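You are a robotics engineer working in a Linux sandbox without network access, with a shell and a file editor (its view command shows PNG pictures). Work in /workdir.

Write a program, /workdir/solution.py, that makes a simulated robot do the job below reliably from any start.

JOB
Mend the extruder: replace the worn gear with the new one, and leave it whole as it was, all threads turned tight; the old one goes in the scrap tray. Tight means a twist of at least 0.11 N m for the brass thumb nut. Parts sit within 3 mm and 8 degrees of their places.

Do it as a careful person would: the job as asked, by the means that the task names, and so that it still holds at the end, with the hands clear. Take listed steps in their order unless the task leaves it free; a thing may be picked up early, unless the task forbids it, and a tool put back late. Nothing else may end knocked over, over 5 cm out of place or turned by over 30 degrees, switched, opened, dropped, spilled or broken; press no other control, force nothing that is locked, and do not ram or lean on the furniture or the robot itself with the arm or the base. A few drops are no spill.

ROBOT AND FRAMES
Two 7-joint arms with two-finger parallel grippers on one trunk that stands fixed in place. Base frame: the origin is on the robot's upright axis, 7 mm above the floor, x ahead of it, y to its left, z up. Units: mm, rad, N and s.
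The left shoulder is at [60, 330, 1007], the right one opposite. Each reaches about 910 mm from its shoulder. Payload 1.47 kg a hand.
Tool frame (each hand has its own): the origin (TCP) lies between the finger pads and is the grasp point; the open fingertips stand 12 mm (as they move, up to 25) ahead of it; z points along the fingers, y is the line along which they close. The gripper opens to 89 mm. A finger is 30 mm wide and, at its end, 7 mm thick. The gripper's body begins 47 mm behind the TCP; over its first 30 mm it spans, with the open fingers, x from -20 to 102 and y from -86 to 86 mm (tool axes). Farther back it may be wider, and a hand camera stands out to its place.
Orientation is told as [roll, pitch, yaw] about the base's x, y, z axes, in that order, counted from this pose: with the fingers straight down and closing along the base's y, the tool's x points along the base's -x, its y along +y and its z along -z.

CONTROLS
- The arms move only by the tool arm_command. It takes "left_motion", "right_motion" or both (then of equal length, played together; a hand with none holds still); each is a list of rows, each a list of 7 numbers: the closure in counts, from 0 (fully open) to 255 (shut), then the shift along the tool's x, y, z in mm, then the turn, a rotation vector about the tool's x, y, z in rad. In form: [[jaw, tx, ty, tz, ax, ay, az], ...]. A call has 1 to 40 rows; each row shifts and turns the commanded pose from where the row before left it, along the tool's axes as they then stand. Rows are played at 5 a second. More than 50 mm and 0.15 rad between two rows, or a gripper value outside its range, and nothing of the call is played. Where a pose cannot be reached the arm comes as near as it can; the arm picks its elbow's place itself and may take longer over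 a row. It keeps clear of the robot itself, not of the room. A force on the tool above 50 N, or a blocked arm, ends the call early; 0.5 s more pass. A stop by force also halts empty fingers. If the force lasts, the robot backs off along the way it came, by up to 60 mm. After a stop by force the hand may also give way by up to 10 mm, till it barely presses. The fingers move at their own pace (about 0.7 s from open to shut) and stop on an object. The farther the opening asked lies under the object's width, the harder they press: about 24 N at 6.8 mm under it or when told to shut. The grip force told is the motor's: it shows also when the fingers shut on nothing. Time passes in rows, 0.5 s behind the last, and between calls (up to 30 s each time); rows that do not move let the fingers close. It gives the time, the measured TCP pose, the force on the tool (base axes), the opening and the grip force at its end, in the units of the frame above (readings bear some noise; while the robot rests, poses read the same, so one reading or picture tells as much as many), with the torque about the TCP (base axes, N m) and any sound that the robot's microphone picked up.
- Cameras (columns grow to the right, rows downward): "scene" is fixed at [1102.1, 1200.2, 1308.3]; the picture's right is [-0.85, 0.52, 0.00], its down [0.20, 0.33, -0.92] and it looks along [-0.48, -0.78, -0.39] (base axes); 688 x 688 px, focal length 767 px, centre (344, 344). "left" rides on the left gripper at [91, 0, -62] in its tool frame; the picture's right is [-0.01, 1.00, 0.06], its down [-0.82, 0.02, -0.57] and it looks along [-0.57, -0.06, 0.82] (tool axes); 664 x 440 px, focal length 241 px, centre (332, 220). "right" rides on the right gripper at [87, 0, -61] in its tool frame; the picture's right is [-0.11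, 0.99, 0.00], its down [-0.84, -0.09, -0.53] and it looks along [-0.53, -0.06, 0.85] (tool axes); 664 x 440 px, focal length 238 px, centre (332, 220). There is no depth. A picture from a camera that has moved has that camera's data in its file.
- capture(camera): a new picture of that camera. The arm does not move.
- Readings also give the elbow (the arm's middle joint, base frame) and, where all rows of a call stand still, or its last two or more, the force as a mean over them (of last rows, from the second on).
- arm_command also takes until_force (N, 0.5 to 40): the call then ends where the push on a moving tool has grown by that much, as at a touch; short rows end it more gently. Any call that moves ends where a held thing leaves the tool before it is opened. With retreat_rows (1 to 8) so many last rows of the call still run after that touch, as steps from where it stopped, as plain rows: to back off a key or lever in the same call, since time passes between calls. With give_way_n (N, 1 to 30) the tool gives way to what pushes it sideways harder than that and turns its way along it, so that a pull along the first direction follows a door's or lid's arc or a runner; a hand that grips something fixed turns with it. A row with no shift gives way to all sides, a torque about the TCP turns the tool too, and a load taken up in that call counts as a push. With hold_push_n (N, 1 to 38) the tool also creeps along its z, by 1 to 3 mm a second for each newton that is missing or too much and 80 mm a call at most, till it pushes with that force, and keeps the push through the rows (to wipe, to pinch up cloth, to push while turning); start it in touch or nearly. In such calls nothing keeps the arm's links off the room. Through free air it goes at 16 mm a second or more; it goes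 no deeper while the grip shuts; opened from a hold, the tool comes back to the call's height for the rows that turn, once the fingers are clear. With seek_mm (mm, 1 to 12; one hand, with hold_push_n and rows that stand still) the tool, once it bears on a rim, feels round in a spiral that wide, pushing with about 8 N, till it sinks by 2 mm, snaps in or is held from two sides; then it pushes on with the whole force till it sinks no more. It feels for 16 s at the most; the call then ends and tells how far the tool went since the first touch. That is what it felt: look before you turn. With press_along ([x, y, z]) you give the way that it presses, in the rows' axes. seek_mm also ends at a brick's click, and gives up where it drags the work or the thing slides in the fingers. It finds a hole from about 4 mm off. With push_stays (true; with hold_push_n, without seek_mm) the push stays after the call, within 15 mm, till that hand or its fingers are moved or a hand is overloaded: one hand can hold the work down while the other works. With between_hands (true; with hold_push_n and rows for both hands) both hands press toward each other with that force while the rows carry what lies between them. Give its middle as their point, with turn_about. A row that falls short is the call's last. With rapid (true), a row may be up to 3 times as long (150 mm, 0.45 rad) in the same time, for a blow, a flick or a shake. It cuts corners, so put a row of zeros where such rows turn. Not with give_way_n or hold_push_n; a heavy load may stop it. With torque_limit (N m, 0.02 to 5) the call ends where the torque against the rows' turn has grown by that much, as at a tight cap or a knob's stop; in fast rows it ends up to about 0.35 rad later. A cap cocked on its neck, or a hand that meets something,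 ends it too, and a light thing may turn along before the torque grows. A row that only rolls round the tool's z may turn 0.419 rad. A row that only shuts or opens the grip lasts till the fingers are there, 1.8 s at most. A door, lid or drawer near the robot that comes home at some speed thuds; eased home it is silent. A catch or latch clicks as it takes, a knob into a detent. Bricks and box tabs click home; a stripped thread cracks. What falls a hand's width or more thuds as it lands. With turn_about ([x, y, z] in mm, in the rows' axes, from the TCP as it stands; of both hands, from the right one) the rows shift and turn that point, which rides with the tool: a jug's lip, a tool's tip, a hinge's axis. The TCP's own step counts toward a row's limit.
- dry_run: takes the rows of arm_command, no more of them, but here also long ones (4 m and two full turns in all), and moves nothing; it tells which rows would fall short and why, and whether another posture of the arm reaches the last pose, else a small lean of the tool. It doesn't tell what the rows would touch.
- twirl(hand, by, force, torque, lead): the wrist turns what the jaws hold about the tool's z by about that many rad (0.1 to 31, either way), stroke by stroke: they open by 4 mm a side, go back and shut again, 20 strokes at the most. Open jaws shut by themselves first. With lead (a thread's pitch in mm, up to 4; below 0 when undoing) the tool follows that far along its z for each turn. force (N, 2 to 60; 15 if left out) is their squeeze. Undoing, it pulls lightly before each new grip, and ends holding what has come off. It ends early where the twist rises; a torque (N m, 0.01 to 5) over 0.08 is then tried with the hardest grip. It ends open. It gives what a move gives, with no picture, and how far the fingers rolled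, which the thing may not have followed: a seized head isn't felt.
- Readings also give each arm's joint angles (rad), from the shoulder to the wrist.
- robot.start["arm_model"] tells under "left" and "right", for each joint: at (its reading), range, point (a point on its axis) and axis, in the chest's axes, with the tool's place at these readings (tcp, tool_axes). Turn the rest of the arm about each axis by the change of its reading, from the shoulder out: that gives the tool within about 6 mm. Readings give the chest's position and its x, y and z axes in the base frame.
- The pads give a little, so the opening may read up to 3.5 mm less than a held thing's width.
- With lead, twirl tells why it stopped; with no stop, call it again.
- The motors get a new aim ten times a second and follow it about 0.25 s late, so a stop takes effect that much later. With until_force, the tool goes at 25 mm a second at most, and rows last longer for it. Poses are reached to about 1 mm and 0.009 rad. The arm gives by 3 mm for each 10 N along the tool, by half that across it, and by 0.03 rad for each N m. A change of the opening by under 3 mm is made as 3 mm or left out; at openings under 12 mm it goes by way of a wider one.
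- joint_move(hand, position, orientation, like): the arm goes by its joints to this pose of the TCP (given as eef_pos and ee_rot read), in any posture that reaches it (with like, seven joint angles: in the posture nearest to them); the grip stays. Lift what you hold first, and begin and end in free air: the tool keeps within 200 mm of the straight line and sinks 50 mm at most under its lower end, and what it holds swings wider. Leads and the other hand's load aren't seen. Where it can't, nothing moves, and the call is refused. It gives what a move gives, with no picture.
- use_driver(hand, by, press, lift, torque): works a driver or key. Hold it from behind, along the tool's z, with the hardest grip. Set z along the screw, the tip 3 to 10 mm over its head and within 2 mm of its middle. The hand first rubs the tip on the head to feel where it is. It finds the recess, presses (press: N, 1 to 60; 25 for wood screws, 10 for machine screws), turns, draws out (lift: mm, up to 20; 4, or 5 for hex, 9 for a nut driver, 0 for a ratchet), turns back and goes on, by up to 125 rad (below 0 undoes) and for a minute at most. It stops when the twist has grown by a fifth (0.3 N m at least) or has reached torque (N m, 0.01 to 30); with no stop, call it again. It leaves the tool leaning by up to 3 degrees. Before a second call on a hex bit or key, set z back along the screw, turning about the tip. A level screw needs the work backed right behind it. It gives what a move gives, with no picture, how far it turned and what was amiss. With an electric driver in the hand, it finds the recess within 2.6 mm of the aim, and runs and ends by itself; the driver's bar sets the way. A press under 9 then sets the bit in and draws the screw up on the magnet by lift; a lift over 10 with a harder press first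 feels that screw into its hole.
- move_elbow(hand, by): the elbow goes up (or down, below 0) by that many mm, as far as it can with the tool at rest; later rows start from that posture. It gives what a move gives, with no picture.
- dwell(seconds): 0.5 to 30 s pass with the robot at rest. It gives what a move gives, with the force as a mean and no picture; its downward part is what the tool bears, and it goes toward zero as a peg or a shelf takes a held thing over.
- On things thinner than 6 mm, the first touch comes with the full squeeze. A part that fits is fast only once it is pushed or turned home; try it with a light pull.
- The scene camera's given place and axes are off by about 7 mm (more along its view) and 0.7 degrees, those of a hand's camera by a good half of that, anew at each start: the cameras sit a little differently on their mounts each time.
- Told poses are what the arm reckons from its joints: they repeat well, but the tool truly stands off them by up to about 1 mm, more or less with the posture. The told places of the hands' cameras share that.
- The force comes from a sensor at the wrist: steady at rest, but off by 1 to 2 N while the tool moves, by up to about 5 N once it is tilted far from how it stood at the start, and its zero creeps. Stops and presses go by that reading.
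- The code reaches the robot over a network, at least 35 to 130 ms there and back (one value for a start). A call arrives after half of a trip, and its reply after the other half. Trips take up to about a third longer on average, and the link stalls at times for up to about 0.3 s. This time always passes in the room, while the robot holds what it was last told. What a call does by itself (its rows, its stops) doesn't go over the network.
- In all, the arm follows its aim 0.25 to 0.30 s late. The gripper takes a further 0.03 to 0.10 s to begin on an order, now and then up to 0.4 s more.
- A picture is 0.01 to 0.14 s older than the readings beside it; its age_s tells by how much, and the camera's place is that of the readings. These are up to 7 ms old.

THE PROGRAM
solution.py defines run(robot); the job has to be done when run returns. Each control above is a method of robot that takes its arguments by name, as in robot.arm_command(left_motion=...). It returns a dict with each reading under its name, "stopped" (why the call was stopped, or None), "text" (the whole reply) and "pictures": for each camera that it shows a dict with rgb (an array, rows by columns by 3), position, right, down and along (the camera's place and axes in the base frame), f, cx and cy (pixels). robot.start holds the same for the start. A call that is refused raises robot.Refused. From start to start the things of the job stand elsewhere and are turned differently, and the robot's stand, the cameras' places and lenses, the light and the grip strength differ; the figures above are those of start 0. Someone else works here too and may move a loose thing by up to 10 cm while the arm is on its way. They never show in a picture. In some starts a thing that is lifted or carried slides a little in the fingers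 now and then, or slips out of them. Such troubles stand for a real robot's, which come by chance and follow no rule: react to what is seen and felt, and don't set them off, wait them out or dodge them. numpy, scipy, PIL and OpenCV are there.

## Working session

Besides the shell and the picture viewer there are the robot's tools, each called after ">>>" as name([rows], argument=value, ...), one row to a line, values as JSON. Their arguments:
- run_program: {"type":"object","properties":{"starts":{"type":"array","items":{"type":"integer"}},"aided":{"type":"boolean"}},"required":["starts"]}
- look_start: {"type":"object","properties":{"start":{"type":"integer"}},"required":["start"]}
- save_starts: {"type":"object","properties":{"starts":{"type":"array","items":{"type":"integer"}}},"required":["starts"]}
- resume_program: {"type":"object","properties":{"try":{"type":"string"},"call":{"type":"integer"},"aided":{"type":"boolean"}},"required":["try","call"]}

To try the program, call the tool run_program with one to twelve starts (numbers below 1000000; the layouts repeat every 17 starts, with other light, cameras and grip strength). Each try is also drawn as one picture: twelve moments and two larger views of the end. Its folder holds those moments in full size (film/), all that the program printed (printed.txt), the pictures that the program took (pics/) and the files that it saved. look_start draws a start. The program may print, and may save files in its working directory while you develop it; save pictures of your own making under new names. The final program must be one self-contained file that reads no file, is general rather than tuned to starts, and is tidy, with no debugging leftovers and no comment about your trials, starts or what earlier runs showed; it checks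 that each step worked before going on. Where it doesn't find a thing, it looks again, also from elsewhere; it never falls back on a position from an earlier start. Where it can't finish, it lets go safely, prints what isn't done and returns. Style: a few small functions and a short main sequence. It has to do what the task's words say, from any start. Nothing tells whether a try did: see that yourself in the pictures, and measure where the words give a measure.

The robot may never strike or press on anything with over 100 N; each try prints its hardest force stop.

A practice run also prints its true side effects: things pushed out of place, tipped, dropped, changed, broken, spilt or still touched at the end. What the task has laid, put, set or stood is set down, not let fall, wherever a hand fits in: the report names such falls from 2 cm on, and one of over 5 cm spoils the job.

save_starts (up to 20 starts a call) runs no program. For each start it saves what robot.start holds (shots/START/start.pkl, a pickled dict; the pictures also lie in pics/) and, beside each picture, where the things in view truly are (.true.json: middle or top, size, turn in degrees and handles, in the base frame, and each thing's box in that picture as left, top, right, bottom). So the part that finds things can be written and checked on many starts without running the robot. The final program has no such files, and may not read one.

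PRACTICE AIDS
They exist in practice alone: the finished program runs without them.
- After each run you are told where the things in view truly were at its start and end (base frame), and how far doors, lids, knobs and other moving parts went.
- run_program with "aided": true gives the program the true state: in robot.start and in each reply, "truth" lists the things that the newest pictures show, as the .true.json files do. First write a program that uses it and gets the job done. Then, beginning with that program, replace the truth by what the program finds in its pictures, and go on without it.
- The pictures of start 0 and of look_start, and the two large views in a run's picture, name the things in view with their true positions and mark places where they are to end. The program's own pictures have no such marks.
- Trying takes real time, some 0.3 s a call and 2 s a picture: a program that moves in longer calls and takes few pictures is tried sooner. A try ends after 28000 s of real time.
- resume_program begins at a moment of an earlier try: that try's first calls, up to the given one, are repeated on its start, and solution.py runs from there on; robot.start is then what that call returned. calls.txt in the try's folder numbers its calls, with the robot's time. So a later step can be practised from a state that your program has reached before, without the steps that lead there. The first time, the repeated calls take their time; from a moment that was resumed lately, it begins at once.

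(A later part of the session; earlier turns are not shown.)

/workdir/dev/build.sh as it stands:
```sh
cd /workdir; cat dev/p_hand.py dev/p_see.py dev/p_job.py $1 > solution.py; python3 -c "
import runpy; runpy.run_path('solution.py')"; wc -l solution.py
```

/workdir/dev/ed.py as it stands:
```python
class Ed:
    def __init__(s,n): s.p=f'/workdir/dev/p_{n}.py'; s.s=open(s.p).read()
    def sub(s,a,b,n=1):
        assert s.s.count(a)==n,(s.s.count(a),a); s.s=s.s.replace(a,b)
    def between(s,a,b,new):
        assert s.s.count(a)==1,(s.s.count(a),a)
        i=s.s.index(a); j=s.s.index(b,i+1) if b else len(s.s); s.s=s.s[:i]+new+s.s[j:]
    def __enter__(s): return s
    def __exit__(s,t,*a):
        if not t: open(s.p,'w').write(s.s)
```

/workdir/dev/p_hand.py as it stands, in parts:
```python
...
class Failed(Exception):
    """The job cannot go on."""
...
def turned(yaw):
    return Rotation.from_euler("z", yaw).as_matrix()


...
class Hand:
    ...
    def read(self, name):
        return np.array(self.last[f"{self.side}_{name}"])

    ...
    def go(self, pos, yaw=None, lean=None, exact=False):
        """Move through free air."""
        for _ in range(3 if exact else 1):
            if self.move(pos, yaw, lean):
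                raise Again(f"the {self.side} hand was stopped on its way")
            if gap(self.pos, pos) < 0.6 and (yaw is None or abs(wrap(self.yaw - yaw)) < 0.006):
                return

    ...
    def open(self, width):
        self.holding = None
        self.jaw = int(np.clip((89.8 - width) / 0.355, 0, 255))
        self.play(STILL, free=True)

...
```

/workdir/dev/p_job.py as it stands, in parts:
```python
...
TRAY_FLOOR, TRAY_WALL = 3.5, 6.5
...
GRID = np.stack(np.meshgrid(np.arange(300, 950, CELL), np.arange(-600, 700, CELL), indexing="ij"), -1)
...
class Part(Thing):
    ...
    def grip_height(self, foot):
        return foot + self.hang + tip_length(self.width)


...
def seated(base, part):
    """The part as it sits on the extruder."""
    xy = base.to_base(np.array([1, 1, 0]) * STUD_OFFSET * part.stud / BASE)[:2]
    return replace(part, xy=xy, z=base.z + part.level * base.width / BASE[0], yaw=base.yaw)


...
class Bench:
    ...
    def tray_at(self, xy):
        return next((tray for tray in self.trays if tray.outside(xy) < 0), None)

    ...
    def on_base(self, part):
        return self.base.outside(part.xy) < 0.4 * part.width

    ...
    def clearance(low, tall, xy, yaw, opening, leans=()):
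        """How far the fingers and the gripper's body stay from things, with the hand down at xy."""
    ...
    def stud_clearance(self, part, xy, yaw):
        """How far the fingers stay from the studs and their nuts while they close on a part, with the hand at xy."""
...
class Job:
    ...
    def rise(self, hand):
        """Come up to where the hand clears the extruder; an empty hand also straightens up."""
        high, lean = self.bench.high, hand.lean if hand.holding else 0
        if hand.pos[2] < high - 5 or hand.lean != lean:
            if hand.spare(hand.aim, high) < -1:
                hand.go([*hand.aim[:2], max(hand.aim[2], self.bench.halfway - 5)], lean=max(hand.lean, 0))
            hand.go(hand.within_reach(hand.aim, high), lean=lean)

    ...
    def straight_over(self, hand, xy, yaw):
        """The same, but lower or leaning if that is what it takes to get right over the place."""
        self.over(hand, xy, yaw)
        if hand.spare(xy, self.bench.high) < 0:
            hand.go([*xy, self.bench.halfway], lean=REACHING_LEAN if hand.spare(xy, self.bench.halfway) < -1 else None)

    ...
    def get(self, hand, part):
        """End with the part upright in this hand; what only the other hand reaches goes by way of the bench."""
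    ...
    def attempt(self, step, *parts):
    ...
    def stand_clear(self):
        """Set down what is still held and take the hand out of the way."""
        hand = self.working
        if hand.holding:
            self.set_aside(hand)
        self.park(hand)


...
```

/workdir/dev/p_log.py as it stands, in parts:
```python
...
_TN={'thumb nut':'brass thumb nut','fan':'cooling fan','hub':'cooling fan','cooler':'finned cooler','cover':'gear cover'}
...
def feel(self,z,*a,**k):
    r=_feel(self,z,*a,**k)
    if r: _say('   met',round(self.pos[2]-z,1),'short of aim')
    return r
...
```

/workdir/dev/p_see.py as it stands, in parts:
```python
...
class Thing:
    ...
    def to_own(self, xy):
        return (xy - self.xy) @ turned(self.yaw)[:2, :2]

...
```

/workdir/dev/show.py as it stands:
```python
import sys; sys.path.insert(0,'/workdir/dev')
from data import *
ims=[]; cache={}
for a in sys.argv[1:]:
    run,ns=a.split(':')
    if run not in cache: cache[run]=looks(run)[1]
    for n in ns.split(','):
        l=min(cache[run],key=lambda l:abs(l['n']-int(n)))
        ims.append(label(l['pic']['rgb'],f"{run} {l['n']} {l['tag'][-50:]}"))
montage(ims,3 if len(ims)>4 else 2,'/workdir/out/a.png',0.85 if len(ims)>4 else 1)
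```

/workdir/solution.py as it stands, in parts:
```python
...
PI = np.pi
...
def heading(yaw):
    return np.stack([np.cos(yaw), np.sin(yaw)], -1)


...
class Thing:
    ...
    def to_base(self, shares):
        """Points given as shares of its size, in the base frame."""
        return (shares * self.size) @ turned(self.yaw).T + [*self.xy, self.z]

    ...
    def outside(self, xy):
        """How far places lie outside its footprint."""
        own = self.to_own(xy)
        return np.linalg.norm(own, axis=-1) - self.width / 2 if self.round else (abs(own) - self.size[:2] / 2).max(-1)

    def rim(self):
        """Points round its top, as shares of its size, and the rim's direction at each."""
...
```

View /workdir/out/a.png

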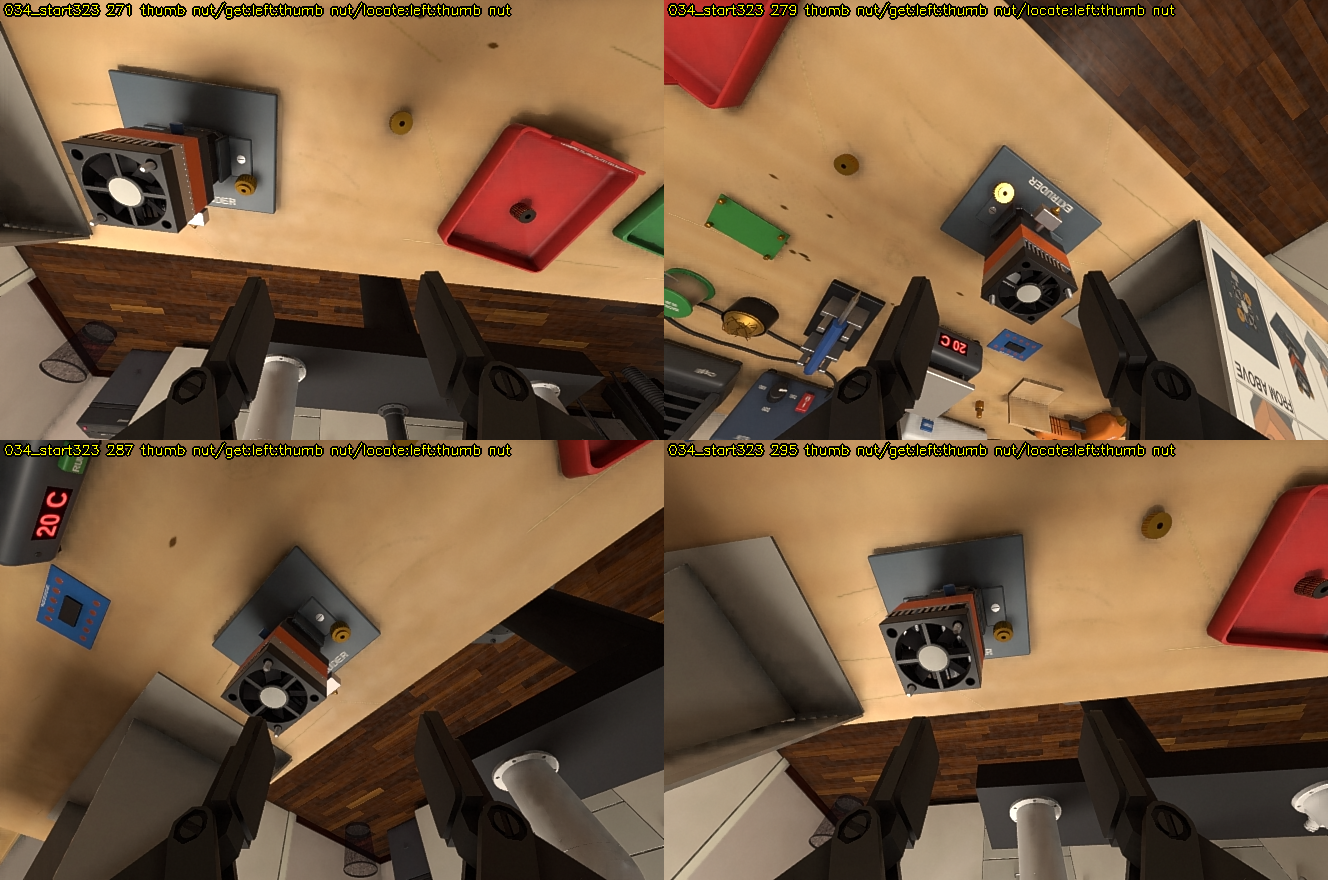

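```bash
cd /workdir/dev && python3 - <<'E'
from ed import Ed
with Ed('job') as e:
    e.between("    def stud_clearance(self, part, xy, yaw):","        score = 3 * np.minimum(room, 2)",'''    def grip_clearance(self, part, xy, yaw):
        """How far the hand at xy stays from what stands round a loose part, while it closes on that part."""
        def offsets(points):
            return (((np.array(points)[:, None, :2] - xy) * heading(way)).sum(2) for way in (yaw, yaw + PI / 2))

        if part.z > self.base.top + 20:
            ahead, aside = map(abs, offsets([seated(self.base, nut).xy for nut in self.nuts]))
            rooms = np.max([ahead - 15, part.width / 2 - aside, aside - part.opening / 2 - 8], axis=0)
            return (rooms - [[nut.width / 2 if nut.fitted else 2.5] for nut in self.nuts]).min(0)
        if self.on_base(part):
            cover = seated(self.base, self.plates[-1])
            ahead, aside = offsets(cover.to_base(cover.rim()[0]))
            return np.maximum(ahead - 22, abs(aside) - 60 - part.opening / 3).min(0)
        low, tall, _ = self.rooms(part)
        tray = self.tray_at(part.xy)
        return self.clearance(-tray.outside(GRID) - TRAY_WALL if tray else low, tall, xy, yaw, part.opening)

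    def best_grip(self, hand, part):
        """The hand's yaw for taking a loose part, and how far it has to stand off its middle along the pads."""
        turn = np.arange(-PI, PI, PI / 24 if part.round else PI / 2)
        turn, shift = (table.ravel() for table in np.meshgrid(turn, np.arange(-2, 3) * (4.5 if part.round else 12)))
        yaw = part.yaw - part.best_twist + turn
        wrist = hand.wrist(part.xy, yaw)
        room = self.grip_clearance(part, part.xy + shift[:, None] * heading(yaw), yaw)
''')
    e.sub("""        yaw, shift = bench.best_grip(hand, part)
        self.straight_over(hand, part.xy, yaw)
""","""        yaw, shift = bench.best_grip(hand, part)
        self.straight_over(hand, part.xy + shift * heading(yaw), yaw)
""")
E
cd /workdir && sh dev/build.sh dev/p_log.py && cp solution.py dev/sol_035.py; grep -n "def grip_clearance" -A45 dev/p_job.py; cat dev/p_exp4.py dev/p_exp1.py
```

```text
1188 solution.py
165:    def grip_clearance(self, part, xy, yaw):
166-        """How far the hand at xy stays from what stands round a loose part, while it closes on that part."""
167-        def offsets(points):
168-            return (((np.array(points)[:, None, :2] - xy) * heading(way)).sum(2) for way in (yaw, yaw + PI / 2))
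169-
170-        if part.z > self.base.top + 20:
171-            ahead, aside = map(abs, offsets([seated(self.base, nut).xy for nut in self.nuts]))
172-            rooms = np.max([ahead - 15, part.width / 2 - aside, aside - part.opening / 2 - 8], axis=0)
173-            return (rooms - [[nut.width / 2 if nut.fitted else 2.5] for nut in self.nuts]).min(0)
174-        if self.on_base(part):
175-            cover = seated(self.base, self.plates[-1])
176-            ahead, aside = offsets(cover.to_base(cover.rim()[0]))
177-            return np.maximum(ahead - 22, abs(aside) - 60 - part.opening / 3).min(0)
178-        low, tall, _ = self.rooms(part)
179-        tray = self.tray_at(part.xy)
180-        return self.clearance(-tray.outside(GRID) - TRAY_WALL if tray else low, tall, xy, yaw, part.opening)
181-
182-    def best_grip(self, hand, part):
183-        """The hand's yaw for taking a loose part, and how far it has to stand off its middle along the pads."""
184-        turn = np.arange(-PI, PI, PI / 24 if part.round else PI / 2)
185-        turn, shift = (table.ravel() for table in np.meshgrid(turn, np.arange(-2, 3) * (4.5 if part.round else 12)))
186-        yaw = part.yaw - part.best_twist + turn
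187-        wrist = hand.wrist(part.xy, yaw)
188-        room = self.grip_clearance(part, part.xy + shift[:, None] * heading(yaw), yaw)
189-        score = 3 * np.minimum(room, 2) + 0.1 * np.minimum(room, 15) - 0.4 * abs(shift - part.shift)
190-        score -= 2 * (wrist > OUTWARD) + 99 * sum(abs(wrap(yaw - barred, PI)) < 0.6 for barred in part.barred[-2:])
191-        if hand.spare(part.xy, self.halfway) < -1:
192-            score -= 30 * abs(wrist)
193-        elif part.posture != UPRIGHT:
194-            score -= 2 * abs(wrist) + 8 * (part.posture == LYING) * abs(np.sin(turn))
195-        elif part.round:
196-            score -= 0.3 * abs(wrist - OUTWARD) if part.stud else 0.1 * abs(wrist - INWARD)
197-        else:
198-            on_seat = hand.wrist(self.base.xy, yaw + self.base.yaw - part.yaw)
199-            score -= 5 * abs(np.sin(turn)) + 3 * (on_seat > OUTWARD) + 20 * (abs(on_seat) > WRIST_LIMIT + 0.1)
200-        best = np.argmax(np.where(abs(wrist) < WRIST_LIMIT, score, -np.inf))
201-        return yaw[best], shift[best]
202-
203-    def see(self, view, thing, radius):
204-        """Bring a tray's or a loose part's place up to date; False if the view does not show it."""
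205-        if thing in self.trays:
206-            return find(view, thing, radius, stretch=0.05)
207-        others = self.loose(thing) + [seated(self.base, nut) for nut in self.nuts if nut.fitted]
208-        for other in others:
209-            view.ignore(other)
210-


def run(robot):
    job = Job(robot); bench = job.bench; hand = job.left
    rng = np.random.default_rng(int(abs(robot.start['left_eef_pos'][0]) * 10 + robot.start['pictures']['left']['f'] * 100))
    for s in (job.find_extruder, job.measure_extruder, job.feel_height, job.find_trays, job.draw_nearer): job.attempt(s)
    def truth(tag, part):
        r2 = robot.capture(camera='left')
        print(tag, [(t['name'], t['centre'], t['yaw'], t['tilt']) for t in r2['truth'] if 'centre' in t and t['name'] in (_TN.get(part.name, part.name), 'extruder')], 'believed', np.round(part.xy), round(np.degrees(wrap(part.yaw - bench.base.yaw))))
    def few(step, part):
        for _ in range(7):
            try: return step(part)
            except Again as t:
                print('again', t)
                if not job.working.holding and job.working.jaw == 255: job.working.open(job.working.read('width') + 10)
        raise Failed('too often')
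    def flip(part):
        job.get(hand, part); job.turn_over(hand); part.fell = True; job.rise(hand); truth('FLIPPED', part)
    def perch(part):
        job.get(hand, part); job.rise(hand)
        to = bench.base.to_base(np.array([14, -14, 0]) * rng.choice([-1, 1]) / bench.base.size)[:2]
        hand.go([*to, bench.high], bench.base.yaw - part.twist, exact=True); hand.feel(part.grip_height(bench.stack.top) - 3); hand.open(part.width + 4); part.fell = True
        job.rise(hand); truth('PERCHED', part)
    for nut in bench.nuts: job.attempt(job.lay_aside, nut)
    which = rng.integers(3)
    for i, plate in enumerate(bench.plates):
        try:
            if i == which: few(perch, plate); few(job.lay_aside, plate); truth('RECOVERED', plate)
            few(flip, plate); few(job.lay_aside, plate); truth('RECOVERED', plate)
        except Failed as t:
            print('LOST', plate.name, t)
            if plate.fitted or hand.holding: break
    job.stand_clear()


def run(robot):
    job = Job(robot); bench = job.bench; hand = job.left
    for s in (job.find_extruder, job.measure_extruder, job.feel_height, job.find_trays, job.draw_nearer): job.attempt(s)
    nut = bench.nuts[0]
    def truth(tag, part):
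        job.over(hand, part.xy, None); r = robot.capture(camera='left'); r2 = robot.capture(camera='scene')
        print(tag, [(t['name'], t['centre'], t['yaw'], t['tilt']) for t in r2['truth'] if 'centre' in t and gap(t['centre'], part.xy) < 40])
    def drop(part, lean, height, twist=0):
        job.attempt(job.get, hand, part)
        xy, yaw = bench.free_spot(part, [hand], True)
        job.straight_over(hand, xy, yaw); hand.go(hand.aim, lean=lean); hand.feel(bench.base.z + height, 3); part.z = bench.base.z
        hand.open(part.opening); hand.feel(bench.halfway, 10); job.rise(hand); truth('dropped', part)
    def far(part):
        job.attempt(job.lay_aside, part)
        low, tall, edge = bench.rooms(part)
        sp = np.maximum(hand.spare(GRID, bench.halfway), job.right.spare(GRID, bench.halfway))
        cl = bench.clearance(low, tall, GRID, hand.facing(GRID, 0), part.opening)
        score = np.minimum(np.minimum(low - 0.7 * part.width, cl), 10) - abs(hand.spare(GRID, bench.halfway) + 70) / 10 - 99 * (sp > -10) - 99 * (edge < 50) - 99 * (GRID[..., 1] > 400) - 99 * (hand.spare(GRID, bench.halfway) < -95)
        xy = GRID.reshape(-1, 2)[score.argmax()]; print('far', xy, hand.spare(xy, bench.halfway), score.max())
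        if score.max() < -5: return
        job.locate(hand, part, hand.yaw); y = hand.facing(part.xy, 0)
        if not part.round: y = y + wrap(part.yaw - y, PI / 2)
        job.straight_over(hand, part.xy, y); hand.go(hand.aim, lean=0.5); hand.open(part.opening); hand.feel(part.grip_height(part.z) + 4, 3)
        if hand.shut() < 5: hand.open(30); return
        hand.holding = part; part.twist = part.yaw - hand.yaw
        job.set_down(hand, xy, hand.facing(xy, 0)); truth('far', part)
    job.attempt(far, nut)
    drop(nut, 1.3, 36)
    job.attempt(job.lay_aside, nut); truth('righted', nut)
    drop(nut, 1.3, 36)
    job.attempt(job.lay_aside, bench.nuts[1])
    job.attempt(far, bench.plates[0])
    job.attempt(job.put_on, bench.plates[0])
    job.attempt(job.put_on, nut)
    job.attempt(job.tighten, nut)
    job.stand_clear()
```

```bash
cd /workdir && cat > dev/p_exp6.py <<'E'


def run(robot):
    job = Job(robot); bench = job.bench; hand = job.left
    rng = np.random.default_rng(int(abs(robot.start['left_eef_pos'][0]) * 10 + robot.start['pictures']['left']['f'] * 100))
    for s in (job.find_extruder, job.measure_extruder, job.feel_height, job.find_trays, job.draw_nearer): job.attempt(s)
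    def truth(tag, part):
        r2 = robot.capture(camera='left')
        print(tag, [(np.round(bench.base.to_own(np.array(t['centre'][:2]))).tolist(), round(t['foot_top_z'][0] - bench.base.z), t['tilt']) for t in r2['truth'] if 'centre' in t and t['name'] == _TN.get(part.name, part.name) and t['centre'][2] < bench.base.z + 95])
    def few(step, part):
        for _ in range(9):
            try: return step(part)
            except Again as t:
                print('again', t)
                if not job.working.holding and job.working.jaw == 255: job.working.open(job.working.read('width') + 10)
        raise Failed('too often')
    def beside(part, face):
        job.get(hand, part); job.rise(hand)
        own = turned(face * PI / 2) @ [rng.uniform(47, 50), rng.uniform(-25, 25), 0]
        to = bench.base.to_base(own / bench.base.size)[:2]
        yaw, shift = bench.best_grip(hand, replace(part, xy=to, z=bench.base.top))
        hand.go([*(to + shift * heading(yaw)), bench.high], yaw, exact=True)
        hand.go(hand.aim, lean=-0.3)
        hand.go(hand.aim + np.append(6 * heading(yaw), 0))
        hand.feel(part.grip_height(bench.base.top) + 3); hand.open(part.width + 8); part.fell = True
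        hand.go([*hand.aim[:2], bench.high]); job.rise(hand); truth('PLACED', part)
    nut = bench.nuts[0]
    for face in rng.permutation(4):
        try:
            few(lambda p: beside(p, face), nut); few(job.lay_aside, nut); truth('RECOVERED', nut)
        except Failed as t:
            print('LOST', t); truth('AT', nut)
            if nut is bench.nuts[1] or hand.holding: break
            nut = bench.nuts[1]
    job.stand_clear()
E
cat dev/p_exp6.py dev/p_log.py > /tmp/x.py && sh dev/build.sh /tmp/x.py
```

```text
1223 solution.py
```

>>> run_program(starts=[323,324,326,331,332,333], aided=true)

```text
start 323: the program ran to its end; ended at 597 s after 271 calls; force stops 0; side effects: none; picture: runs/035_start323/film.png
truly, at the start (base frame, mm): extruder middle [623.0, 396.0, 907.0], turned -89.0 degrees; new gear middle [636.0, -90.0, 865.0], turned -30.0 degrees; gear cover middle [623.0, 396.0, 922.0], turned -89.0 degrees; finned cooler middle [623.0, 396.0, 936.0], turned -89.0 degrees; cooling fan middle [623.0, 396.0, 948.0], turned -89.0 degrees; brass thumb nut middle [604.0, 415.0, 961.0], turned 116.0 degrees; brass thumb nut middle [643.0, 378.0, 961.0], turned 53.0 degrees; scrap tray top [616.0, 89.0, 857.0], turned -101.0 degrees; extruder leaflet middle [601.0, 752.0, 989.0], turned -89.0 degrees; scrap tray middle [616.0, 89.0, 874.0], turned -101.0 degrees
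truly, at the end (base frame, mm): extruder middle [623.0, 396.0, 907.0], turned -89.0 degrees; new gear middle [636.0, -90.0, 865.0], turned -30.0 degrees; gear cover middle [623.0, 396.0, 922.0], turned -89.0 degrees; finned cooler middle [623.0, 396.0, 936.0], turned -89.0 degrees; cooling fan middle [624.0, 396.0, 948.0], turned -89.0 degrees; brass thumb nut middle [810.0, 328.0, 862.0], turned 21.0 degrees; brass thumb nut middle [699.0, 295.0, 862.0], turned -77.0 degrees; scrap tray top [616.0, 89.0, 857.0], turned -101.0 degrees
truly, parts that move: reflow hot plate start key slides from 0 (shut) to 3 (open) mm: -0 at the start, -0 to -0 on the way, -0 at the end; brass wool slides from 0 (shut) to 10 (open) mm: -0 at the start, -0 to -0 on the way, -0 at the end; hot air gun trigger slides from 0 (shut) to 9 (open) mm: -0 at the start, -0 to -0 on the way, -0 at the end
[45] again the left arm fell short
[50] again the thumb nut had to be fetched nearer or tipped over
[65] again the left arm fell short
[70] again the thumb nut had to be fetched nearer or tipped over
[83] again the thumb nut slipped out of the fingers
[93] again the thumb nut rests on its head and needs another grip
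[105] again the fingers did not get down to the thumb nut
[125] again the thumb nut had to be fetched nearer or tipped over
[134] again the thumb nut rests on its side and needs another grip
[134] LOST too often
[135] AT [([103.0, 73.0], -3, 90)]
[157] PLACED [([72.0, 185.0], -3, 90), ([103.0, 73.0], -3, 90)]
[170] again the thumb nut is no longer there
[182] again the thumb nut is no longer there
[194] again the thumb nut is no longer there
[206] again the thumb nut is no longer there
[218] again the thumb nut is no longer there
[230] again the thumb nut is no longer there
[242] again the thumb nut is no longer there
[254] again the thumb nut is no longer there
[266] again the thumb nut is no longer there
[266] LOST too often
[267] AT [([72.0, 185.0], -3, 90), ([103.0, 73.0], -3, 90)]

start 324: the program ran to its end; ended at 747 s after 277 calls; force stops 0; side effects: none; picture: runs/035_start324/film.png
truly, at the start (base frame, mm): extruder middle [573.0, 242.0, 922.0], turned -94.0 degrees; new gear middle [583.0, -117.0, 880.0], turned 140.0 degrees; gear cover middle [573.0, 242.0, 936.0], turned -94.0 degrees; finned cooler middle [573.0, 242.0, 951.0], turned -94.0 degrees; cooling fan middle [573.0, 242.0, 962.0], turned -94.0 degrees; brass thumb nut middle [556.0, 262.0, 974.0], turned -94.0 degrees; brass thumb nut middle [591.0, 221.0, 974.0], turned 66.0 degrees; scrap tray top [568.0, 60.0, 873.0], turned -96.0 degrees; scrap tray middle [568.0, 60.0, 889.0], turned -96.0 degrees; spares tray middle [593.0, -93.0, 883.0], turned -78.0 degrees
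truly, at the end (base frame, mm): extruder middle [573.0, 242.0, 922.0], turned -94.0 degrees; new gear middle [583.0, -117.0, 880.0], turned 140.0 degrees; gear cover middle [574.0, 241.0, 936.0], turned -94.0 degrees; finned cooler middle [574.0, 241.0, 951.0], turned -94.0 degrees; cooling fan middle [574.0, 241.0, 962.0], turned -94.0 degrees; brass thumb nut middle [577.0, 278.0, 889.0], turned -16.0 degrees; brass thumb nut middle [537.0, 239.0, 887.0], turned 58.0 degrees; scrap tray top [568.0, 60.0, 873.0], turned -96.0 degrees
truly, parts that move: reflow hot plate start key slides from 0 (shut) to 3 (open) mm: -0 at the start, -0 to -0 on the way, -0 at the end; brass wool slides from 0 (shut) to 10 (open) mm: -0 at the start, -0 to -0 on the way, -0 at the end
[51] PLACED [([36.0, -2.0], 15, 0)]
[62] again the fingers did not get down to the thumb nut
[70] again the hand met something over the thumb nut
[78] again the hand met something over the thumb nut
[90] again the fingers did not get down to the thumb nut
[98] again the hand met something over the thumb nut
[106] again the hand met something over the thumb nut
[119] again the fingers did not get down to the thumb nut
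[127] again the hand met something over the thumb nut
[135] again the hand met something over the thumb nut
[135] LOST too often
[136] AT [([36.0, -1.0], 15, 0)]
[158] PLACED [([36.0, -3.0], 15, 0), ([-6.0, 34.0], 11, 90)]
[166] again the hand met something over the thumb nut
[187] again the hand met something over the thumb nut
[195] again the hand met something over the thumb nut
[204] again the hand met something over the thumb nut
[218] again the hand met something over the thumb nut
[236] again the hand met something over the thumb nut
[245] again the hand met something over the thumb nut
[265] again the hand met something over the thumb nut
[273] again the hand met something over the thumb nut
[273] LOST too often
[274] AT [([36.0, -3.0], 15, 0), ([-6.0, 34.0], 11, 90)]

start 326: the program ran to its end; ended at 624 s after 240 calls; force stops 0; side effects: none; picture: runs/035_start326/film.png
truly, at the start (base frame, mm): extruder middle [619.0, 115.0, 922.0], turned -105.0 degrees; new gear middle [543.0, -65.0, 881.0], turned -125.0 degrees; gear cover middle [619.0, 115.0, 936.0], turned -105.0 degrees; finned cooler middle [619.0, 115.0, 950.0], turned -105.0 degrees; cooling fan middle [619.0, 115.0, 961.0], turned -105.0 degrees; brass thumb nut middle [606.0, 137.0, 974.0], turned 142.0 degrees; brass thumb nut middle [632.0, 92.0, 973.0], turned 151.0 degrees; scrap tray top [599.0, -230.0, 874.0], turned -86.0 degrees; spares tray middle [568.0, -48.0, 885.0], turned -63.0 degrees; scrap tray middle [599.0, -230.0, 891.0], turned -86.0 degrees
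truly, at the end (base frame, mm): 
truly, parts that move: reflow hot plate start key slides from 0 (shut) to 3 (open) mm: -0 at the start, -0 to -0 on the way, -0 at the end; brass wool slides from 0 (shut) to 10 (open) mm: -0 at the start, -0 to -0 on the way, -0 at the end
[50] PLACED [([-38.0, -9.0], 13, 0)]
[62] again the fingers did not get down to the thumb nut
[70] again the hand met something over the thumb nut
[78] again the hand met something over the thumb nut
[90] again the fingers did not get down to the thumb nut
[98] again the hand met something over the thumb nut
[106] again the hand met something over the thumb nut
[119] again the fingers did not get down to the thumb nut
[127] again the hand met something over the thumb nut
[135] again the hand met something over the thumb nut
[135] LOST too often
[136] AT [([-38.0, -9.0], 13, 0)]
[152] again the left arm fell short
[157] again the thumb nut had to be fetched nearer or tipped over
[174] again the left arm fell short
[179] again the thumb nut had to be fetched nearer or tipped over
[194] again the left arm fell short
[199] again the thumb nut had to be fetched nearer or tipped over
[217] again the left arm fell short
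[222] again the thumb nut had to be fetched nearer or tipped over
[236] again the thumb nut slipped out of the fingers
[237] LOST too often
[238] AT []

start 331: the program ran to its end; ended at 735 s after 291 calls; force stops 0; side effects: none; picture: runs/035_start331/film.png
truly, at the start (base frame, mm): extruder middle [612.0, 165.0, 908.0], turned -145.0 degrees; new gear middle [572.0, -13.0, 867.0], turned -118.0 degrees; gear cover middle [612.0, 165.0, 922.0], turned -145.0 degrees; finned cooler middle [612.0, 165.0, 936.0], turned -145.0 degrees; cooling fan middle [612.0, 165.0, 947.0], turned -145.0 degrees; brass thumb nut middle [616.0, 191.0, 959.0], turned 111.0 degrees; brass thumb nut middle [607.0, 139.0, 959.0], turned -145.0 degrees; scrap tray top [557.0, -180.0, 859.0], turned -83.0 degrees; scrap tray middle [557.0, -180.0, 874.0], turned -83.0 degrees; spares tray middle [593.0, 1.0, 870.0], turned -93.0 degrees; sleeved wire on its holder middle [715.0, -159.0, 866.0], turned -62.0 degrees
truly, at the end (base frame, mm): extruder middle [611.0, 165.0, 908.0], turned -145.0 degrees; gear cover middle [611.0, 165.0, 922.0], turned -145.0 degrees; finned cooler middle [611.0, 165.0, 936.0], turned -144.0 degrees; cooling fan middle [612.0, 165.0, 947.0], turned -143.0 degrees; brass thumb nut middle [585.0, 191.0, 919.0], turned -128.0 degrees; brass thumb nut middle [617.0, 127.0, 872.0], turned -170.0 degrees; scrap tray top [557.0, -180.0, 859.0], turned -83.0 degrees; scrap tray middle [557.0, -180.0, 874.0], turned -83.0 degrees; extruder leaflet middle [576.0, 727.0, 982.0], turned -88.0 degrees
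truly, parts that move: reflow hot plate start key slides from 0 (shut) to 3 (open) mm: -0 at the start, -0 to -0 on the way, -0 at the end; brass wool slides from 0 (shut) to 10 (open) mm: -0 at the start, -0 to -0 on the way, -0 at the end; hot air gun trigger slides from 0 (shut) to 9 (open) mm: -0 at the start, -0 to -0 on the way, -0 at the end
[53] PLACED [([-6.0, 37.0], 58, 0)]
[63] again the hand met something over the thumb nut
[74] again the thumb nut is no longer there
[84] again the thumb nut is no longer there
[97] again the thumb nut is no longer there
[110] again the thumb nut is no longer there
[120] again the thumb nut is no longer there
[130] again the thumb nut is no longer there
[149] again the thumb nut is no longer there
[159] again the thumb nut is no longer there
[159] LOST too often
[160] AT [([-6.0, 37.0], 58, 0)]
[176] again the left arm fell short
[181] again the thumb nut had to be fetched nearer or tipped over
[203] PLACED [([-7.0, 36.0], 58, 0), ([-19.0, -35.0], 10, 0)]
[214] again the fingers did not get down to the thumb nut
[222] again the hand met something over the thumb nut
[230] again the hand met something over the thumb nut
[242] again the fingers did not get down to the thumb nut
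[250] again the hand met something over the thumb nut
[258] again the hand met something over the thumb nut
[271] again the fingers did not get down to the thumb nut
[279] again the hand met something over the thumb nut
[287] again the hand met something over the thumb nut
[287] LOST too often
[288] AT [([-7.0, 36.0], 58, 0), ([-19.0, -35.0], 10, 0)]

start 332: the program ran to its end; ended at 894 s after 403 calls; force stops 0; side effects: none; picture: runs/035_start332/film.png
truly, at the start (base frame, mm): extruder middle [592.0, 210.0, 907.0], turned -159.0 degrees; new gear middle [571.0, 7.0, 865.0], turned -69.0 degrees; gear cover middle [592.0, 210.0, 922.0], turned -159.0 degrees; finned cooler middle [592.0, 210.0, 936.0], turned -159.0 degrees; cooling fan middle [592.0, 210.0, 948.0], turned -159.0 degrees; brass thumb nut middle [603.0, 235.0, 960.0], turned -159.0 degrees; brass thumb nut middle [581.0, 186.0, 960.0], turned -159.0 degrees; scrap tray top [537.0, -213.0, 858.0], turned -140.0 degrees; spares tray middle [576.0, -10.0, 868.0], turned -106.0 degrees; scrap tray middle [537.0, -213.0, 873.0], turned -140.0 degrees
truly, at the end (base frame, mm): extruder middle [592.0, 208.0, 907.0], turned -159.0 degrees; new gear middle [571.0, 7.0, 865.0], turned -69.0 degrees; gear cover middle [592.0, 207.0, 922.0], turned -158.0 degrees; finned cooler middle [592.0, 208.0, 936.0], turned -159.0 degrees; cooling fan middle [592.0, 207.0, 948.0], turned -159.0 degrees; brass thumb nut middle [914.0, 24.0, 863.0], turned -12.0 degrees; brass thumb nut middle [577.0, 237.0, 919.0], turned 126.0 degrees; scrap tray top [537.0, -213.0, 858.0], turned -140.0 degrees; scrap tray middle [537.0, -213.0, 873.0], turned -140.0 degrees; rechargeable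 battery middle [658.0, -502.0, 878.0], turned -33.0 degrees; extruder leaflet middle [599.0, 694.0, 989.0], turned -94.0 degrees
truly, parts that move: reflow hot plate start key slides from 0 (shut) to 3 (open) mm: -0 at the start, -0 to -0 on the way, -0 at the end; brass wool slides from 0 (shut) to 10 (open) mm: -0 at the start, -0 to -0 on the way, -0 at the end
[54] PLACED [([3.0, -31.0], 7, 47)]
[63] again the thumb nut rests on its side and needs another grip
[73] again the thumb nut rests on its side and needs another grip
[82] again the thumb nut is no longer there
[98] again the thumb nut rests on its side and needs another grip
[108] again the thumb nut rests on its side and needs another grip
[117] again the thumb nut rests upright and needs another grip
[135] again the thumb nut had to be moved clear
[154] RECOVERED [([18.0, -91.0], 1, 0)]
[178] PLACED [([234.0, -289.0], -2, 90)]
[190] again the thumb nut is no longer there
[202] again the thumb nut is no longer there
[214] again the thumb nut is no longer there
[226] again the thumb nut is no longer there
[238] again the thumb nut is no longer there
[250] again the thumb nut is no longer there
[262] again the thumb nut is no longer there
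[274] again the thumb nut is no longer there
[286] again the thumb nut is no longer there
[286] LOST too often
[287] AT [([234.0, -289.0], -2, 90)]
[308] PLACED [([232.0, -290.0], -2, 90), ([-3.0, 33.0], 60, 0)]
[318] again the hand met something over the thumb nut
[329] again the thumb nut is no longer there
[339] again the thumb nut is no longer there
[349] again the thumb nut is no longer there
[359] again the thumb nut is no longer there
[369] again the thumb nut is no longer there
[379] again the thumb nut is no longer there
[389] again the thumb nut is no longer there
[399] again the thumb nut is no longer there
[399] LOST too often
[400] AT [([232.0, -290.0], -2, 90), ([-3.0, 33.0], 59, 0)]

start 333: the program ran to its end; ended at 792 s after 341 calls; force stops 0; side effects: none; picture: runs/035_start333/film.png
truly, at the start (base frame, mm): extruder middle [502.0, 280.0, 911.0], turned -110.0 degrees; new gear middle [601.0, -186.0, 870.0], turned 167.0 degrees; gear cover middle [502.0, 280.0, 925.0], turned -110.0 degrees; finned cooler middle [502.0, 280.0, 940.0], turned -110.0 degrees; cooling fan middle [502.0, 280.0, 951.0], turned -110.0 degrees; brass thumb nut middle [491.0, 304.0, 964.0], turned -9.0 degrees; brass thumb nut middle [513.0, 257.0, 963.0], turned -168.0 degrees; scrap tray top [575.0, -23.0, 863.0], turned -110.0 degrees; extruder leaflet middle [502.0, 643.0, 984.0], turned -88.0 degrees; scrap tray middle [575.0, -23.0, 879.0], turned -110.0 degrees
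truly, at the end (base frame, mm): extruder middle [503.0, 279.0, 911.0], turned -111.0 degrees; new gear middle [601.0, -186.0, 870.0], turned 167.0 degrees; gear cover middle [502.0, 279.0, 925.0], turned -110.0 degrees; finned cooler middle [502.0, 279.0, 940.0], turned -110.0 degrees; cooling fan middle [502.0, 279.0, 951.0], turned -110.0 degrees; brass thumb nut middle [535.0, 274.0, 877.0], turned -117.0 degrees; brass thumb nut middle [548.0, 134.0, 867.0], turned 66.0 degrees; scrap tray top [575.0, -23.0, 863.0], turned -110.0 degrees; extruder leaflet middle [514.0, 642.0, 984.0], turned -85.0 degrees; pasted board middle [663.0, 465.0, 861.0], turned -118.0 degrees
truly, parts that move: reflow hot plate start key slides from 0 (shut) to 3 (open) mm: -0 at the start, -0 to -0 on the way, -0 at the end; brass wool slides from 0 (shut) to 10 (open) mm: -0 at the start, -0 to -0 on the way, -0 at the end; hot glue gun trigger slides from 0 (shut) to 9 (open) mm: -0 at the start, -0 to -0 on the way, -0 at the end; bench drawer marked pliers slides from 0 (shut) to 464 (open) mm: 0 at the start, 0 to 0 on the way, 0 at the end
[49] PLACED [([2.0, -118.0], -3, 90)]
[67] RECOVERED [([-31.0, -88.0], -4, 90)]
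[76] again the thumb nut is no longer there
[86] again the thumb nut rests on its side and needs another grip
[105] again the thumb nut had to be fetched nearer or tipped over
[114] again the thumb nut rests upright and needs another grip
[136] PLACED [([6.0, -32.0], 6, 90)]
[143] again the hand met something over the thumb nut
[151] again the hand met something over the thumb nut
[159] again the hand met something over the thumb nut
[167] again the hand met something over the thumb nut
[175] again the hand met something over the thumb nut
[183] again the hand met something over the thumb nut
[191] again the hand met something over the thumb nut
[199] again the hand met something over the thumb nut
[207] again the hand met something over the thumb nut
[207] LOST too often
[208] AT [([6.0, -32.0], 6, 90)]
[230] PLACED [([5.0, -33.0], 6, 90), ([116.0, 102.0], -2, 90)]
[240] again the hand met something over the thumb nut
[248] again the hand met something over the thumb nut
[256] again the hand met something over the thumb nut
[264] again the hand met something over the thumb nut
[274] again the thumb nut rests on its side and needs another grip
[292] again the thumb nut had to be moved clear
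[310] again the thumb nut had to be fetched nearer or tipped over
[319] again the thumb nut rests on its head and needs another grip
[338] again the thumb nut had to be fetched nearer or tipped over
[338] LOST too often
[339] AT [([5.0, -33.0], 6, 90), ([-122.0, -92.0], -2, 90)]
```

```bash
cd /workdir && cat dev/slips.py; ls runs | sed 's/_.*//' | uniq -c | tr '\n' ' '; grep -c "slipped" runs/0{17,2[0-8],33,34}_*/printed.txt | grep -v ":0"
```

```text
import sys,pickle,glob,numpy as np
TN={'thumb nut':'brass thumb nut','fan':'cooling fan','cooler':'finned cooler','cover':'gear cover'}
tot=0
for d in sorted(glob.glob('/workdir/runs/%s*'%(sys.argv[1] if len(sys.argv)>1 else '0'))):
    try:
        tot+=1
        if 'slipped' not in open(d+'/printed.txt').read(): continue
        L=pickle.load(open(d+'/log.pkl','rb'))
    except Exception as e: continue
    n=0; last=None
    for i,(name,k,r) in enumerate(L):
        if name=='print':
            if 'slipped' in r and 'Trace' not in r:
                part=r.split('the ')[1].split(' slipped')[0]; side='right' if 'right_motion' in last[1] else 'left'
                p=np.array(last[2][side+'_eef_pos']); T=[]
                for nm,kk,rr in L[i:]:
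                    if nm=='capture':
                        T=[t for t in rr.get('truth',[]) if t['name']==TN.get(part,part) and 'centre' in t]; B=[t for t in rr.get('truth',[]) if t['name']=='extruder']; break
                t=min(T,key=lambda t:np.linalg.norm(t['centre'][:2]-p[:2])) if T else None
                print(d[14:],n,part,'hand',p,*(['->',t['centre'],'moved',round(np.linalg.norm(t['centre'][:2]-p[:2])),'tilt',t['tilt'],'from extruder',round(np.linalg.norm(np.subtract(t['centre'],B[0]['centre'])[:2])) if B else ''] if t else []))
            continue
        n+=name!='start'
        if name!='capture': last=(name,k,r)
print(tot)
      1 002       1 003       1 004       1 005       1 006       1 007       1 008       1 009       2 011       2 012       6 013       8 014      12 015      12 016      12 017       3 022       1 023       6 024      12 025       6 026       4 027      12 028       3 029       6 030       4 031       1 032      12 033      12 034       6 035 runs/017_start102/printed.txt:1
runs/017_start106/printed.txt:1
runs/017_start107/printed.txt:1
runs/022_start100/printed.txt:1
runs/022_start110/printed.txt:1
runs/024_start111/printed.txt:2
runs/024_start243/printed.txt:1
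runs/025_start107/printed.txt:2
runs/025_start225/printed.txt:1
runs/025_start242/printed.txt:2
runs/025_start263/printed.txt:2
runs/025_start33/printed.txt:1
runs/026_start225/printed.txt:1
runs/027_start104/printed.txt:2
runs/027_start225/printed.txt:1
runs/028_start304/printed.txt:2
runs/028_start309/printed.txt:1
runs/028_start310/printed.txt:10
runs/034_start323/printed.txt:1
runs/034_start325/printed.txt:1
runs/034_start327/printed.txt:1
runs/034_start333/printed.txt:1
runs/034_start334/printed.txt:1
```

```bash
cd /workdir && awk -F'[][]' '$2>=157 && $2<=172' runs/035_start323/trace.txt; awk -F'[][]' '$2>=178 && $2<=192' runs/035_start332/trace.txt;  awk -F'[][]' '$2>=51 && $2<=63' runs/035_start324/trace.txt; python3 dev/show.py 035_start323:162,170 035_start332:183,190 035_start324:60 035_start331:56
```

```text
[157] PLACED [([72.0, 185.0], -3, 90), ([103.0, 73.0], -3, 90)]
[157] > lay_aside:thumb nut
[158] < best_grip:left:thumb nut 1.75 -9.0
[158] > locate:left:thumb nut
[161]    find thumb nut False [647.7 353.8] w 17.4 m 0.00 err [-51.3  58.8] dz 11.1 yaw 0.0 tilt 90
[161]    find thumb nut False [647.7 353.8] w 17.4 m 0.00 err [-51.3  58.8] dz 103.6 yaw 0.0 tilt 90
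[161]    find thumb nut False [647.7 353.8] w 17.4 m 0.00 err [-51.3  58.8] dz 110.7 yaw 0.0 tilt 90
[164]    find thumb nut True [806.7 330.8] w 17.4 m 0.50 err [-3.3  2.8] dz 11.1 yaw 0.0 tilt 90
[164]    find thumb nut True [809.  328.8] w 17.4 m 0.52 err [-1.   0.8] dz 3.0 yaw 0.0 tilt 90
[164]    find thumb nut False [647.7 353.8] w 17.4 m 0.00 err [-51.3  58.8] dz 103.6 yaw 0.0 tilt 90
[164]    find thumb nut False [647.7 353.8] w 17.4 m 0.00 err [-51.3  58.8] dz 110.7 yaw 0.0 tilt 90
[164] > pick:left:thumb nut
[164] > close_in:left:thumb nut
[164] < best_grip:left:thumb nut 3.19 0.0
[164] > straight_over:left
[170]    find thumb nut False [809.  328.8] w 17.4 m 0.03 err [-1.   0.8] dz 3.0 yaw 0.0 tilt 90
[170] again the thumb nut is no longer there
[170] > lay_aside:thumb nut
[178] PLACED [([234.0, -289.0], -2, 90)]
[178] > lay_aside:thumb nut
[179] < best_grip:left:thumb nut 0.48 -9.0
[179] > locate:left:thumb nut
[182]    find thumb nut False [559.  172.2] w 17.2 m 0.00 err [-22.  -11.8] dz -92.1 yaw 0.0 tilt 0
[182]    find thumb nut False [559.  172.2] w 17.2 m 0.00 err [-22.  -11.8] dz -0.4 yaw 0.0 tilt 0
[182]    find thumb nut False [559.  172.2] w 17.2 m 0.00 err [-22.  -11.8] dz 6.5 yaw 0.0 tilt 0
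[185]    find thumb nut False [559.  172.2] w 17.2 m 0.00 err [-22.  -11.8] dz -92.1 yaw 0.0 tilt 0
[185]    find thumb nut True [595.7 206. ] w 17.2 m 1.00 err [14.7 22. ] dz -0.4 yaw 0.0 tilt 0
[185]    find thumb nut True [598.5 204.8] w 17.2 m 0.79 err [17.5 20.8] dz 6.5 yaw 0.0 tilt 0
[185] > pick:left:thumb nut
[185] > close_in:left:thumb nut
[185] < best_grip:left:thumb nut 1.0 0.0
[185] > straight_over:left
[190]    find thumb nut False [595.7 206. ] w 17.2 m 0.00 err [14.7 22. ] dz -92.1 yaw 0.0 tilt 0
[190]    find thumb nut False [595.7 206. ] w 17.2 m 0.00 err [14.7 22. ] dz -0.4 yaw 0.0 tilt 0
[190]    find thumb nut False [595.7 206. ] w 17.2 m 0.00 err [14.7 22. ] dz 6.5 yaw 0.0 tilt 0
[190] again the thumb nut is no longer there
[190] > lay_aside:thumb nut
[191] < best_grip:left:thumb nut 1.0 0.0
[191] > locate:left:thumb nut
[51] PLACED [([36.0, -2.0], 15, 0)]
[51] > lay_aside:thumb nut
[52] < best_grip:left:thumb nut -1.64 -9.0
[52] > locate:left:thumb nut
[55]    find thumb nut True [575.6 274.3] w 17.0 m 0.92 err [-1.4 -3.7] dz -6.7 yaw 0.0 tilt 0
[55]    find thumb nut True [575.7 274.3] w 17.0 m 0.92 err [-1.3 -3.7] dz -6.7 yaw 0.0 tilt 0
[55]    find thumb nut False [575.5 284.3] w 17.0 m 0.00 err [-1.5  6.3] dz 83.6 yaw 0.0 tilt 0
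[55]    find thumb nut False [575.5 284.3] w 17.0 m 0.00 err [-1.5  6.3] dz 90.5 yaw 0.0 tilt 0
[55] > pick:left:thumb nut
[55] > close_in:left:thumb nut
[55] < best_grip:left:thumb nut -1.64 -9.0
[55] > straight_over:left
[60]    find thumb nut True [576.1 272.7] w 17.0 m 0.77 err [-0.9 -5.3] dz -6.7 yaw 0.0 tilt 0
[60]    find thumb nut True [576.2 272.7] w 17.0 m 0.77 err [-0.8 -5.3] dz -6.7 yaw 0.0 tilt 0
[60]    find thumb nut False [575.7 274.3] w 17.0 m 0.00 err [-1.3 -3.7] dz 83.6 yaw 0.0 tilt 0
[60]    find thumb nut False [575.7 274.3] w 17.0 m 0.00 err [-1.3 -3.7] dz 90.5 yaw 0.0 tilt 0
[61] < close_in:left:thumb nut -9.0
[62]    met 16.2 short of aim
[62] again the fingers did not get down to the thumb nut
[62] > lay_aside:thumb nut
```

View /workdir/out/a.png

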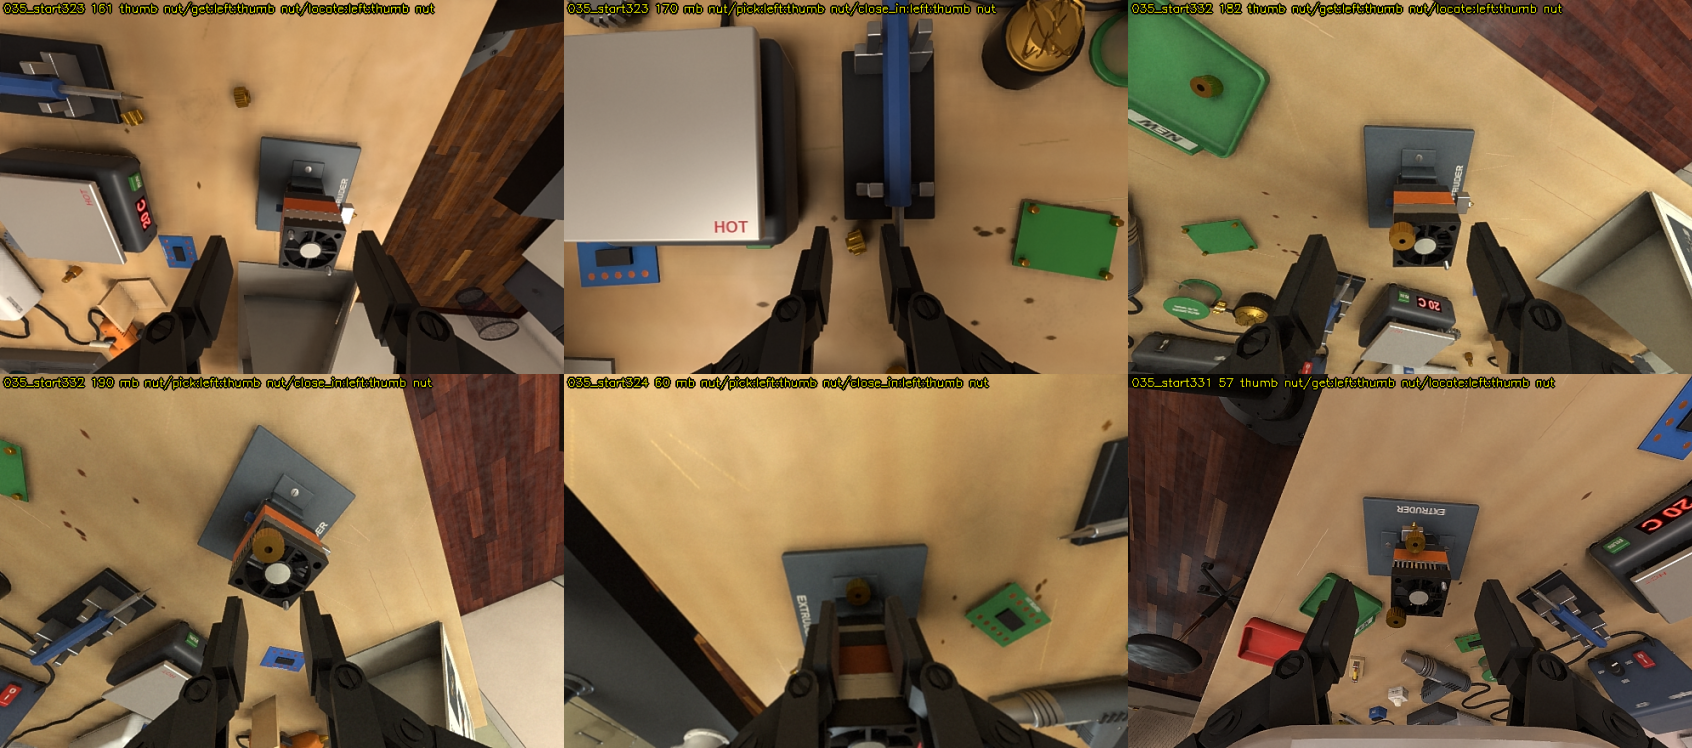

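```bash
cd /workdir && for r in 013 014 015 016 024 025 028 033 034; do python3 dev/slips.py $r 2>/dev/null; done
```

```text
6
8
015_start13 90 cooler hand [643.5 310.2 978.3] -> [645.0, 310.0, 937.0] moved 2 tilt 0 from extruder 1
015_start9 45 thumb nut hand [ 603.   234.4 1013.2] -> [603.0, 235.0, 964.0] moved 1 tilt 0 from extruder 27
12
016_start12 76 fan hand [665.1 203.3 905.1] -> [663.0, 206.0, 875.0] moved 3 tilt 0 from extruder 143
016_start15 218 cooler hand [ 674.2  243.7 1016.6] -> [650.0, 169.0, 867.0] moved 79 tilt 0 from extruder 112
12
024_start111 207 thumb nut hand [580.8 184.5 994.4]
024_start111 242 fan hand [527.8 339.9 900. ]
6
025_start107 61 thumb nut hand [ 544.3  271.  1014.2]
025_start107 159 cover hand [ 600.3  307.5 1015.2]
025_start225 87 cooler hand [ 626.5  123.  1017.3] -> [624.0, 147.0, 879.0] moved 24 tilt 180 from extruder 48
025_start242 300 thumb nut hand [ 632.3  154.6 1017.7]
025_start242 353 thumb nut hand [ 615.5   76.  1018.7] -> [623.0, 75.0, 870.0] moved 8 tilt 180 from extruder 120
025_start263 270 thumb nut hand [672.2  99.6 996.4] -> [621.0, 62.0, 862.0] moved 64 tilt 0 from extruder 104
025_start263 285 thumb nut hand [ 621.2   65.8 1012.1] -> [569.0, -24.0, 868.0] moved 104 tilt 90 from extruder 195
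025_start33 153 new gear hand [ 566.9 -195.1 1012.4] -> [539.0, -178.0, 868.0] moved 33 tilt 180 from extruder 415
12
028_start304 105 cover hand [601.1 388.5 965.5] -> [606.0, 387.0, 870.0] moved 5 tilt 0 from extruder 145
028_start304 236 cooler hand [ 583.4  267.4 1015.4] -> [581.0, 265.0, 867.0] moved 3 tilt 0 from extruder 114
028_start309 192 new gear hand [ 561.4  -51.4 1027.2] -> [560.0, -52.0, 881.0] moved 2 tilt 0 from extruder 176
028_start310 190 new gear hand [ 554.1    3.4 1017.4] -> [517.0, -2.0, 872.0] moved 37 tilt 180 from extruder 219
028_start310 298 fan hand [ 613.9  193.6 1017.5] -> [600.0, 207.0, 953.0] moved 19 tilt 0 from extruder 20
028_start310 324 fan hand [ 599.6  206.7 1015.6] -> [602.0, 208.0, 953.0] moved 3 tilt 0 from extruder 13
028_start310 338 fan hand [ 602.7  206.7 1016.2] -> [600.0, 218.0, 953.0] moved 12 tilt 0 from extruder 19
028_start310 353 fan hand [ 597.7  226.1 1016.1] -> [595.0, 215.0, 953.0] moved 11 tilt 0 from extruder 15
028_start310 367 fan hand [ 594.3  219.4 1016.3] -> [593.0, 219.0, 953.0] moved 1 tilt 0 from extruder 16
028_start310 381 fan hand [ 592.9  219.1 1016.3] -> [593.0, 218.0, 953.0] moved 1 tilt 0 from extruder 13
028_start310 395 fan hand [ 592.8  217.6 1016.9] -> [590.0, 220.0, 953.0] moved 4 tilt 0 from extruder 17
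028_start310 410 fan hand [ 588.3  228.9 1015.3] -> [587.0, 218.0, 953.0] moved 11 tilt 0 from extruder 14
028_start310 426 fan hand [ 585.8  226.4 1016. ] -> [504.0, 213.0, 874.0] moved 83 tilt 171 from extruder 92
12
12
034_start323 266 thumb nut hand [ 607.9  268.8 1014. ] -> [673.0, 228.0, 860.0] moved 77 tilt 0 from extruder 175
034_start325 206 new gear hand [ 663.5  161.5 1021.9] -> [649.0, 144.0, 881.0] moved 23 tilt 0 from extruder 58
034_start327 73 fan hand [ 543.9   92.  1016.8] -> [546.0, 96.0, 869.0] moved 5 tilt 0 from extruder 120
034_start333 218 cooler hand [ 624.8  363.9 1015.4] -> [623.0, 370.0, 865.0] moved 6 tilt 0 from extruder 154
034_start334 224 cooler hand [545.5 452.8 997.6] -> [547.0, 453.0, 872.0] moved 2 tilt 0 from extruder 146
12
```

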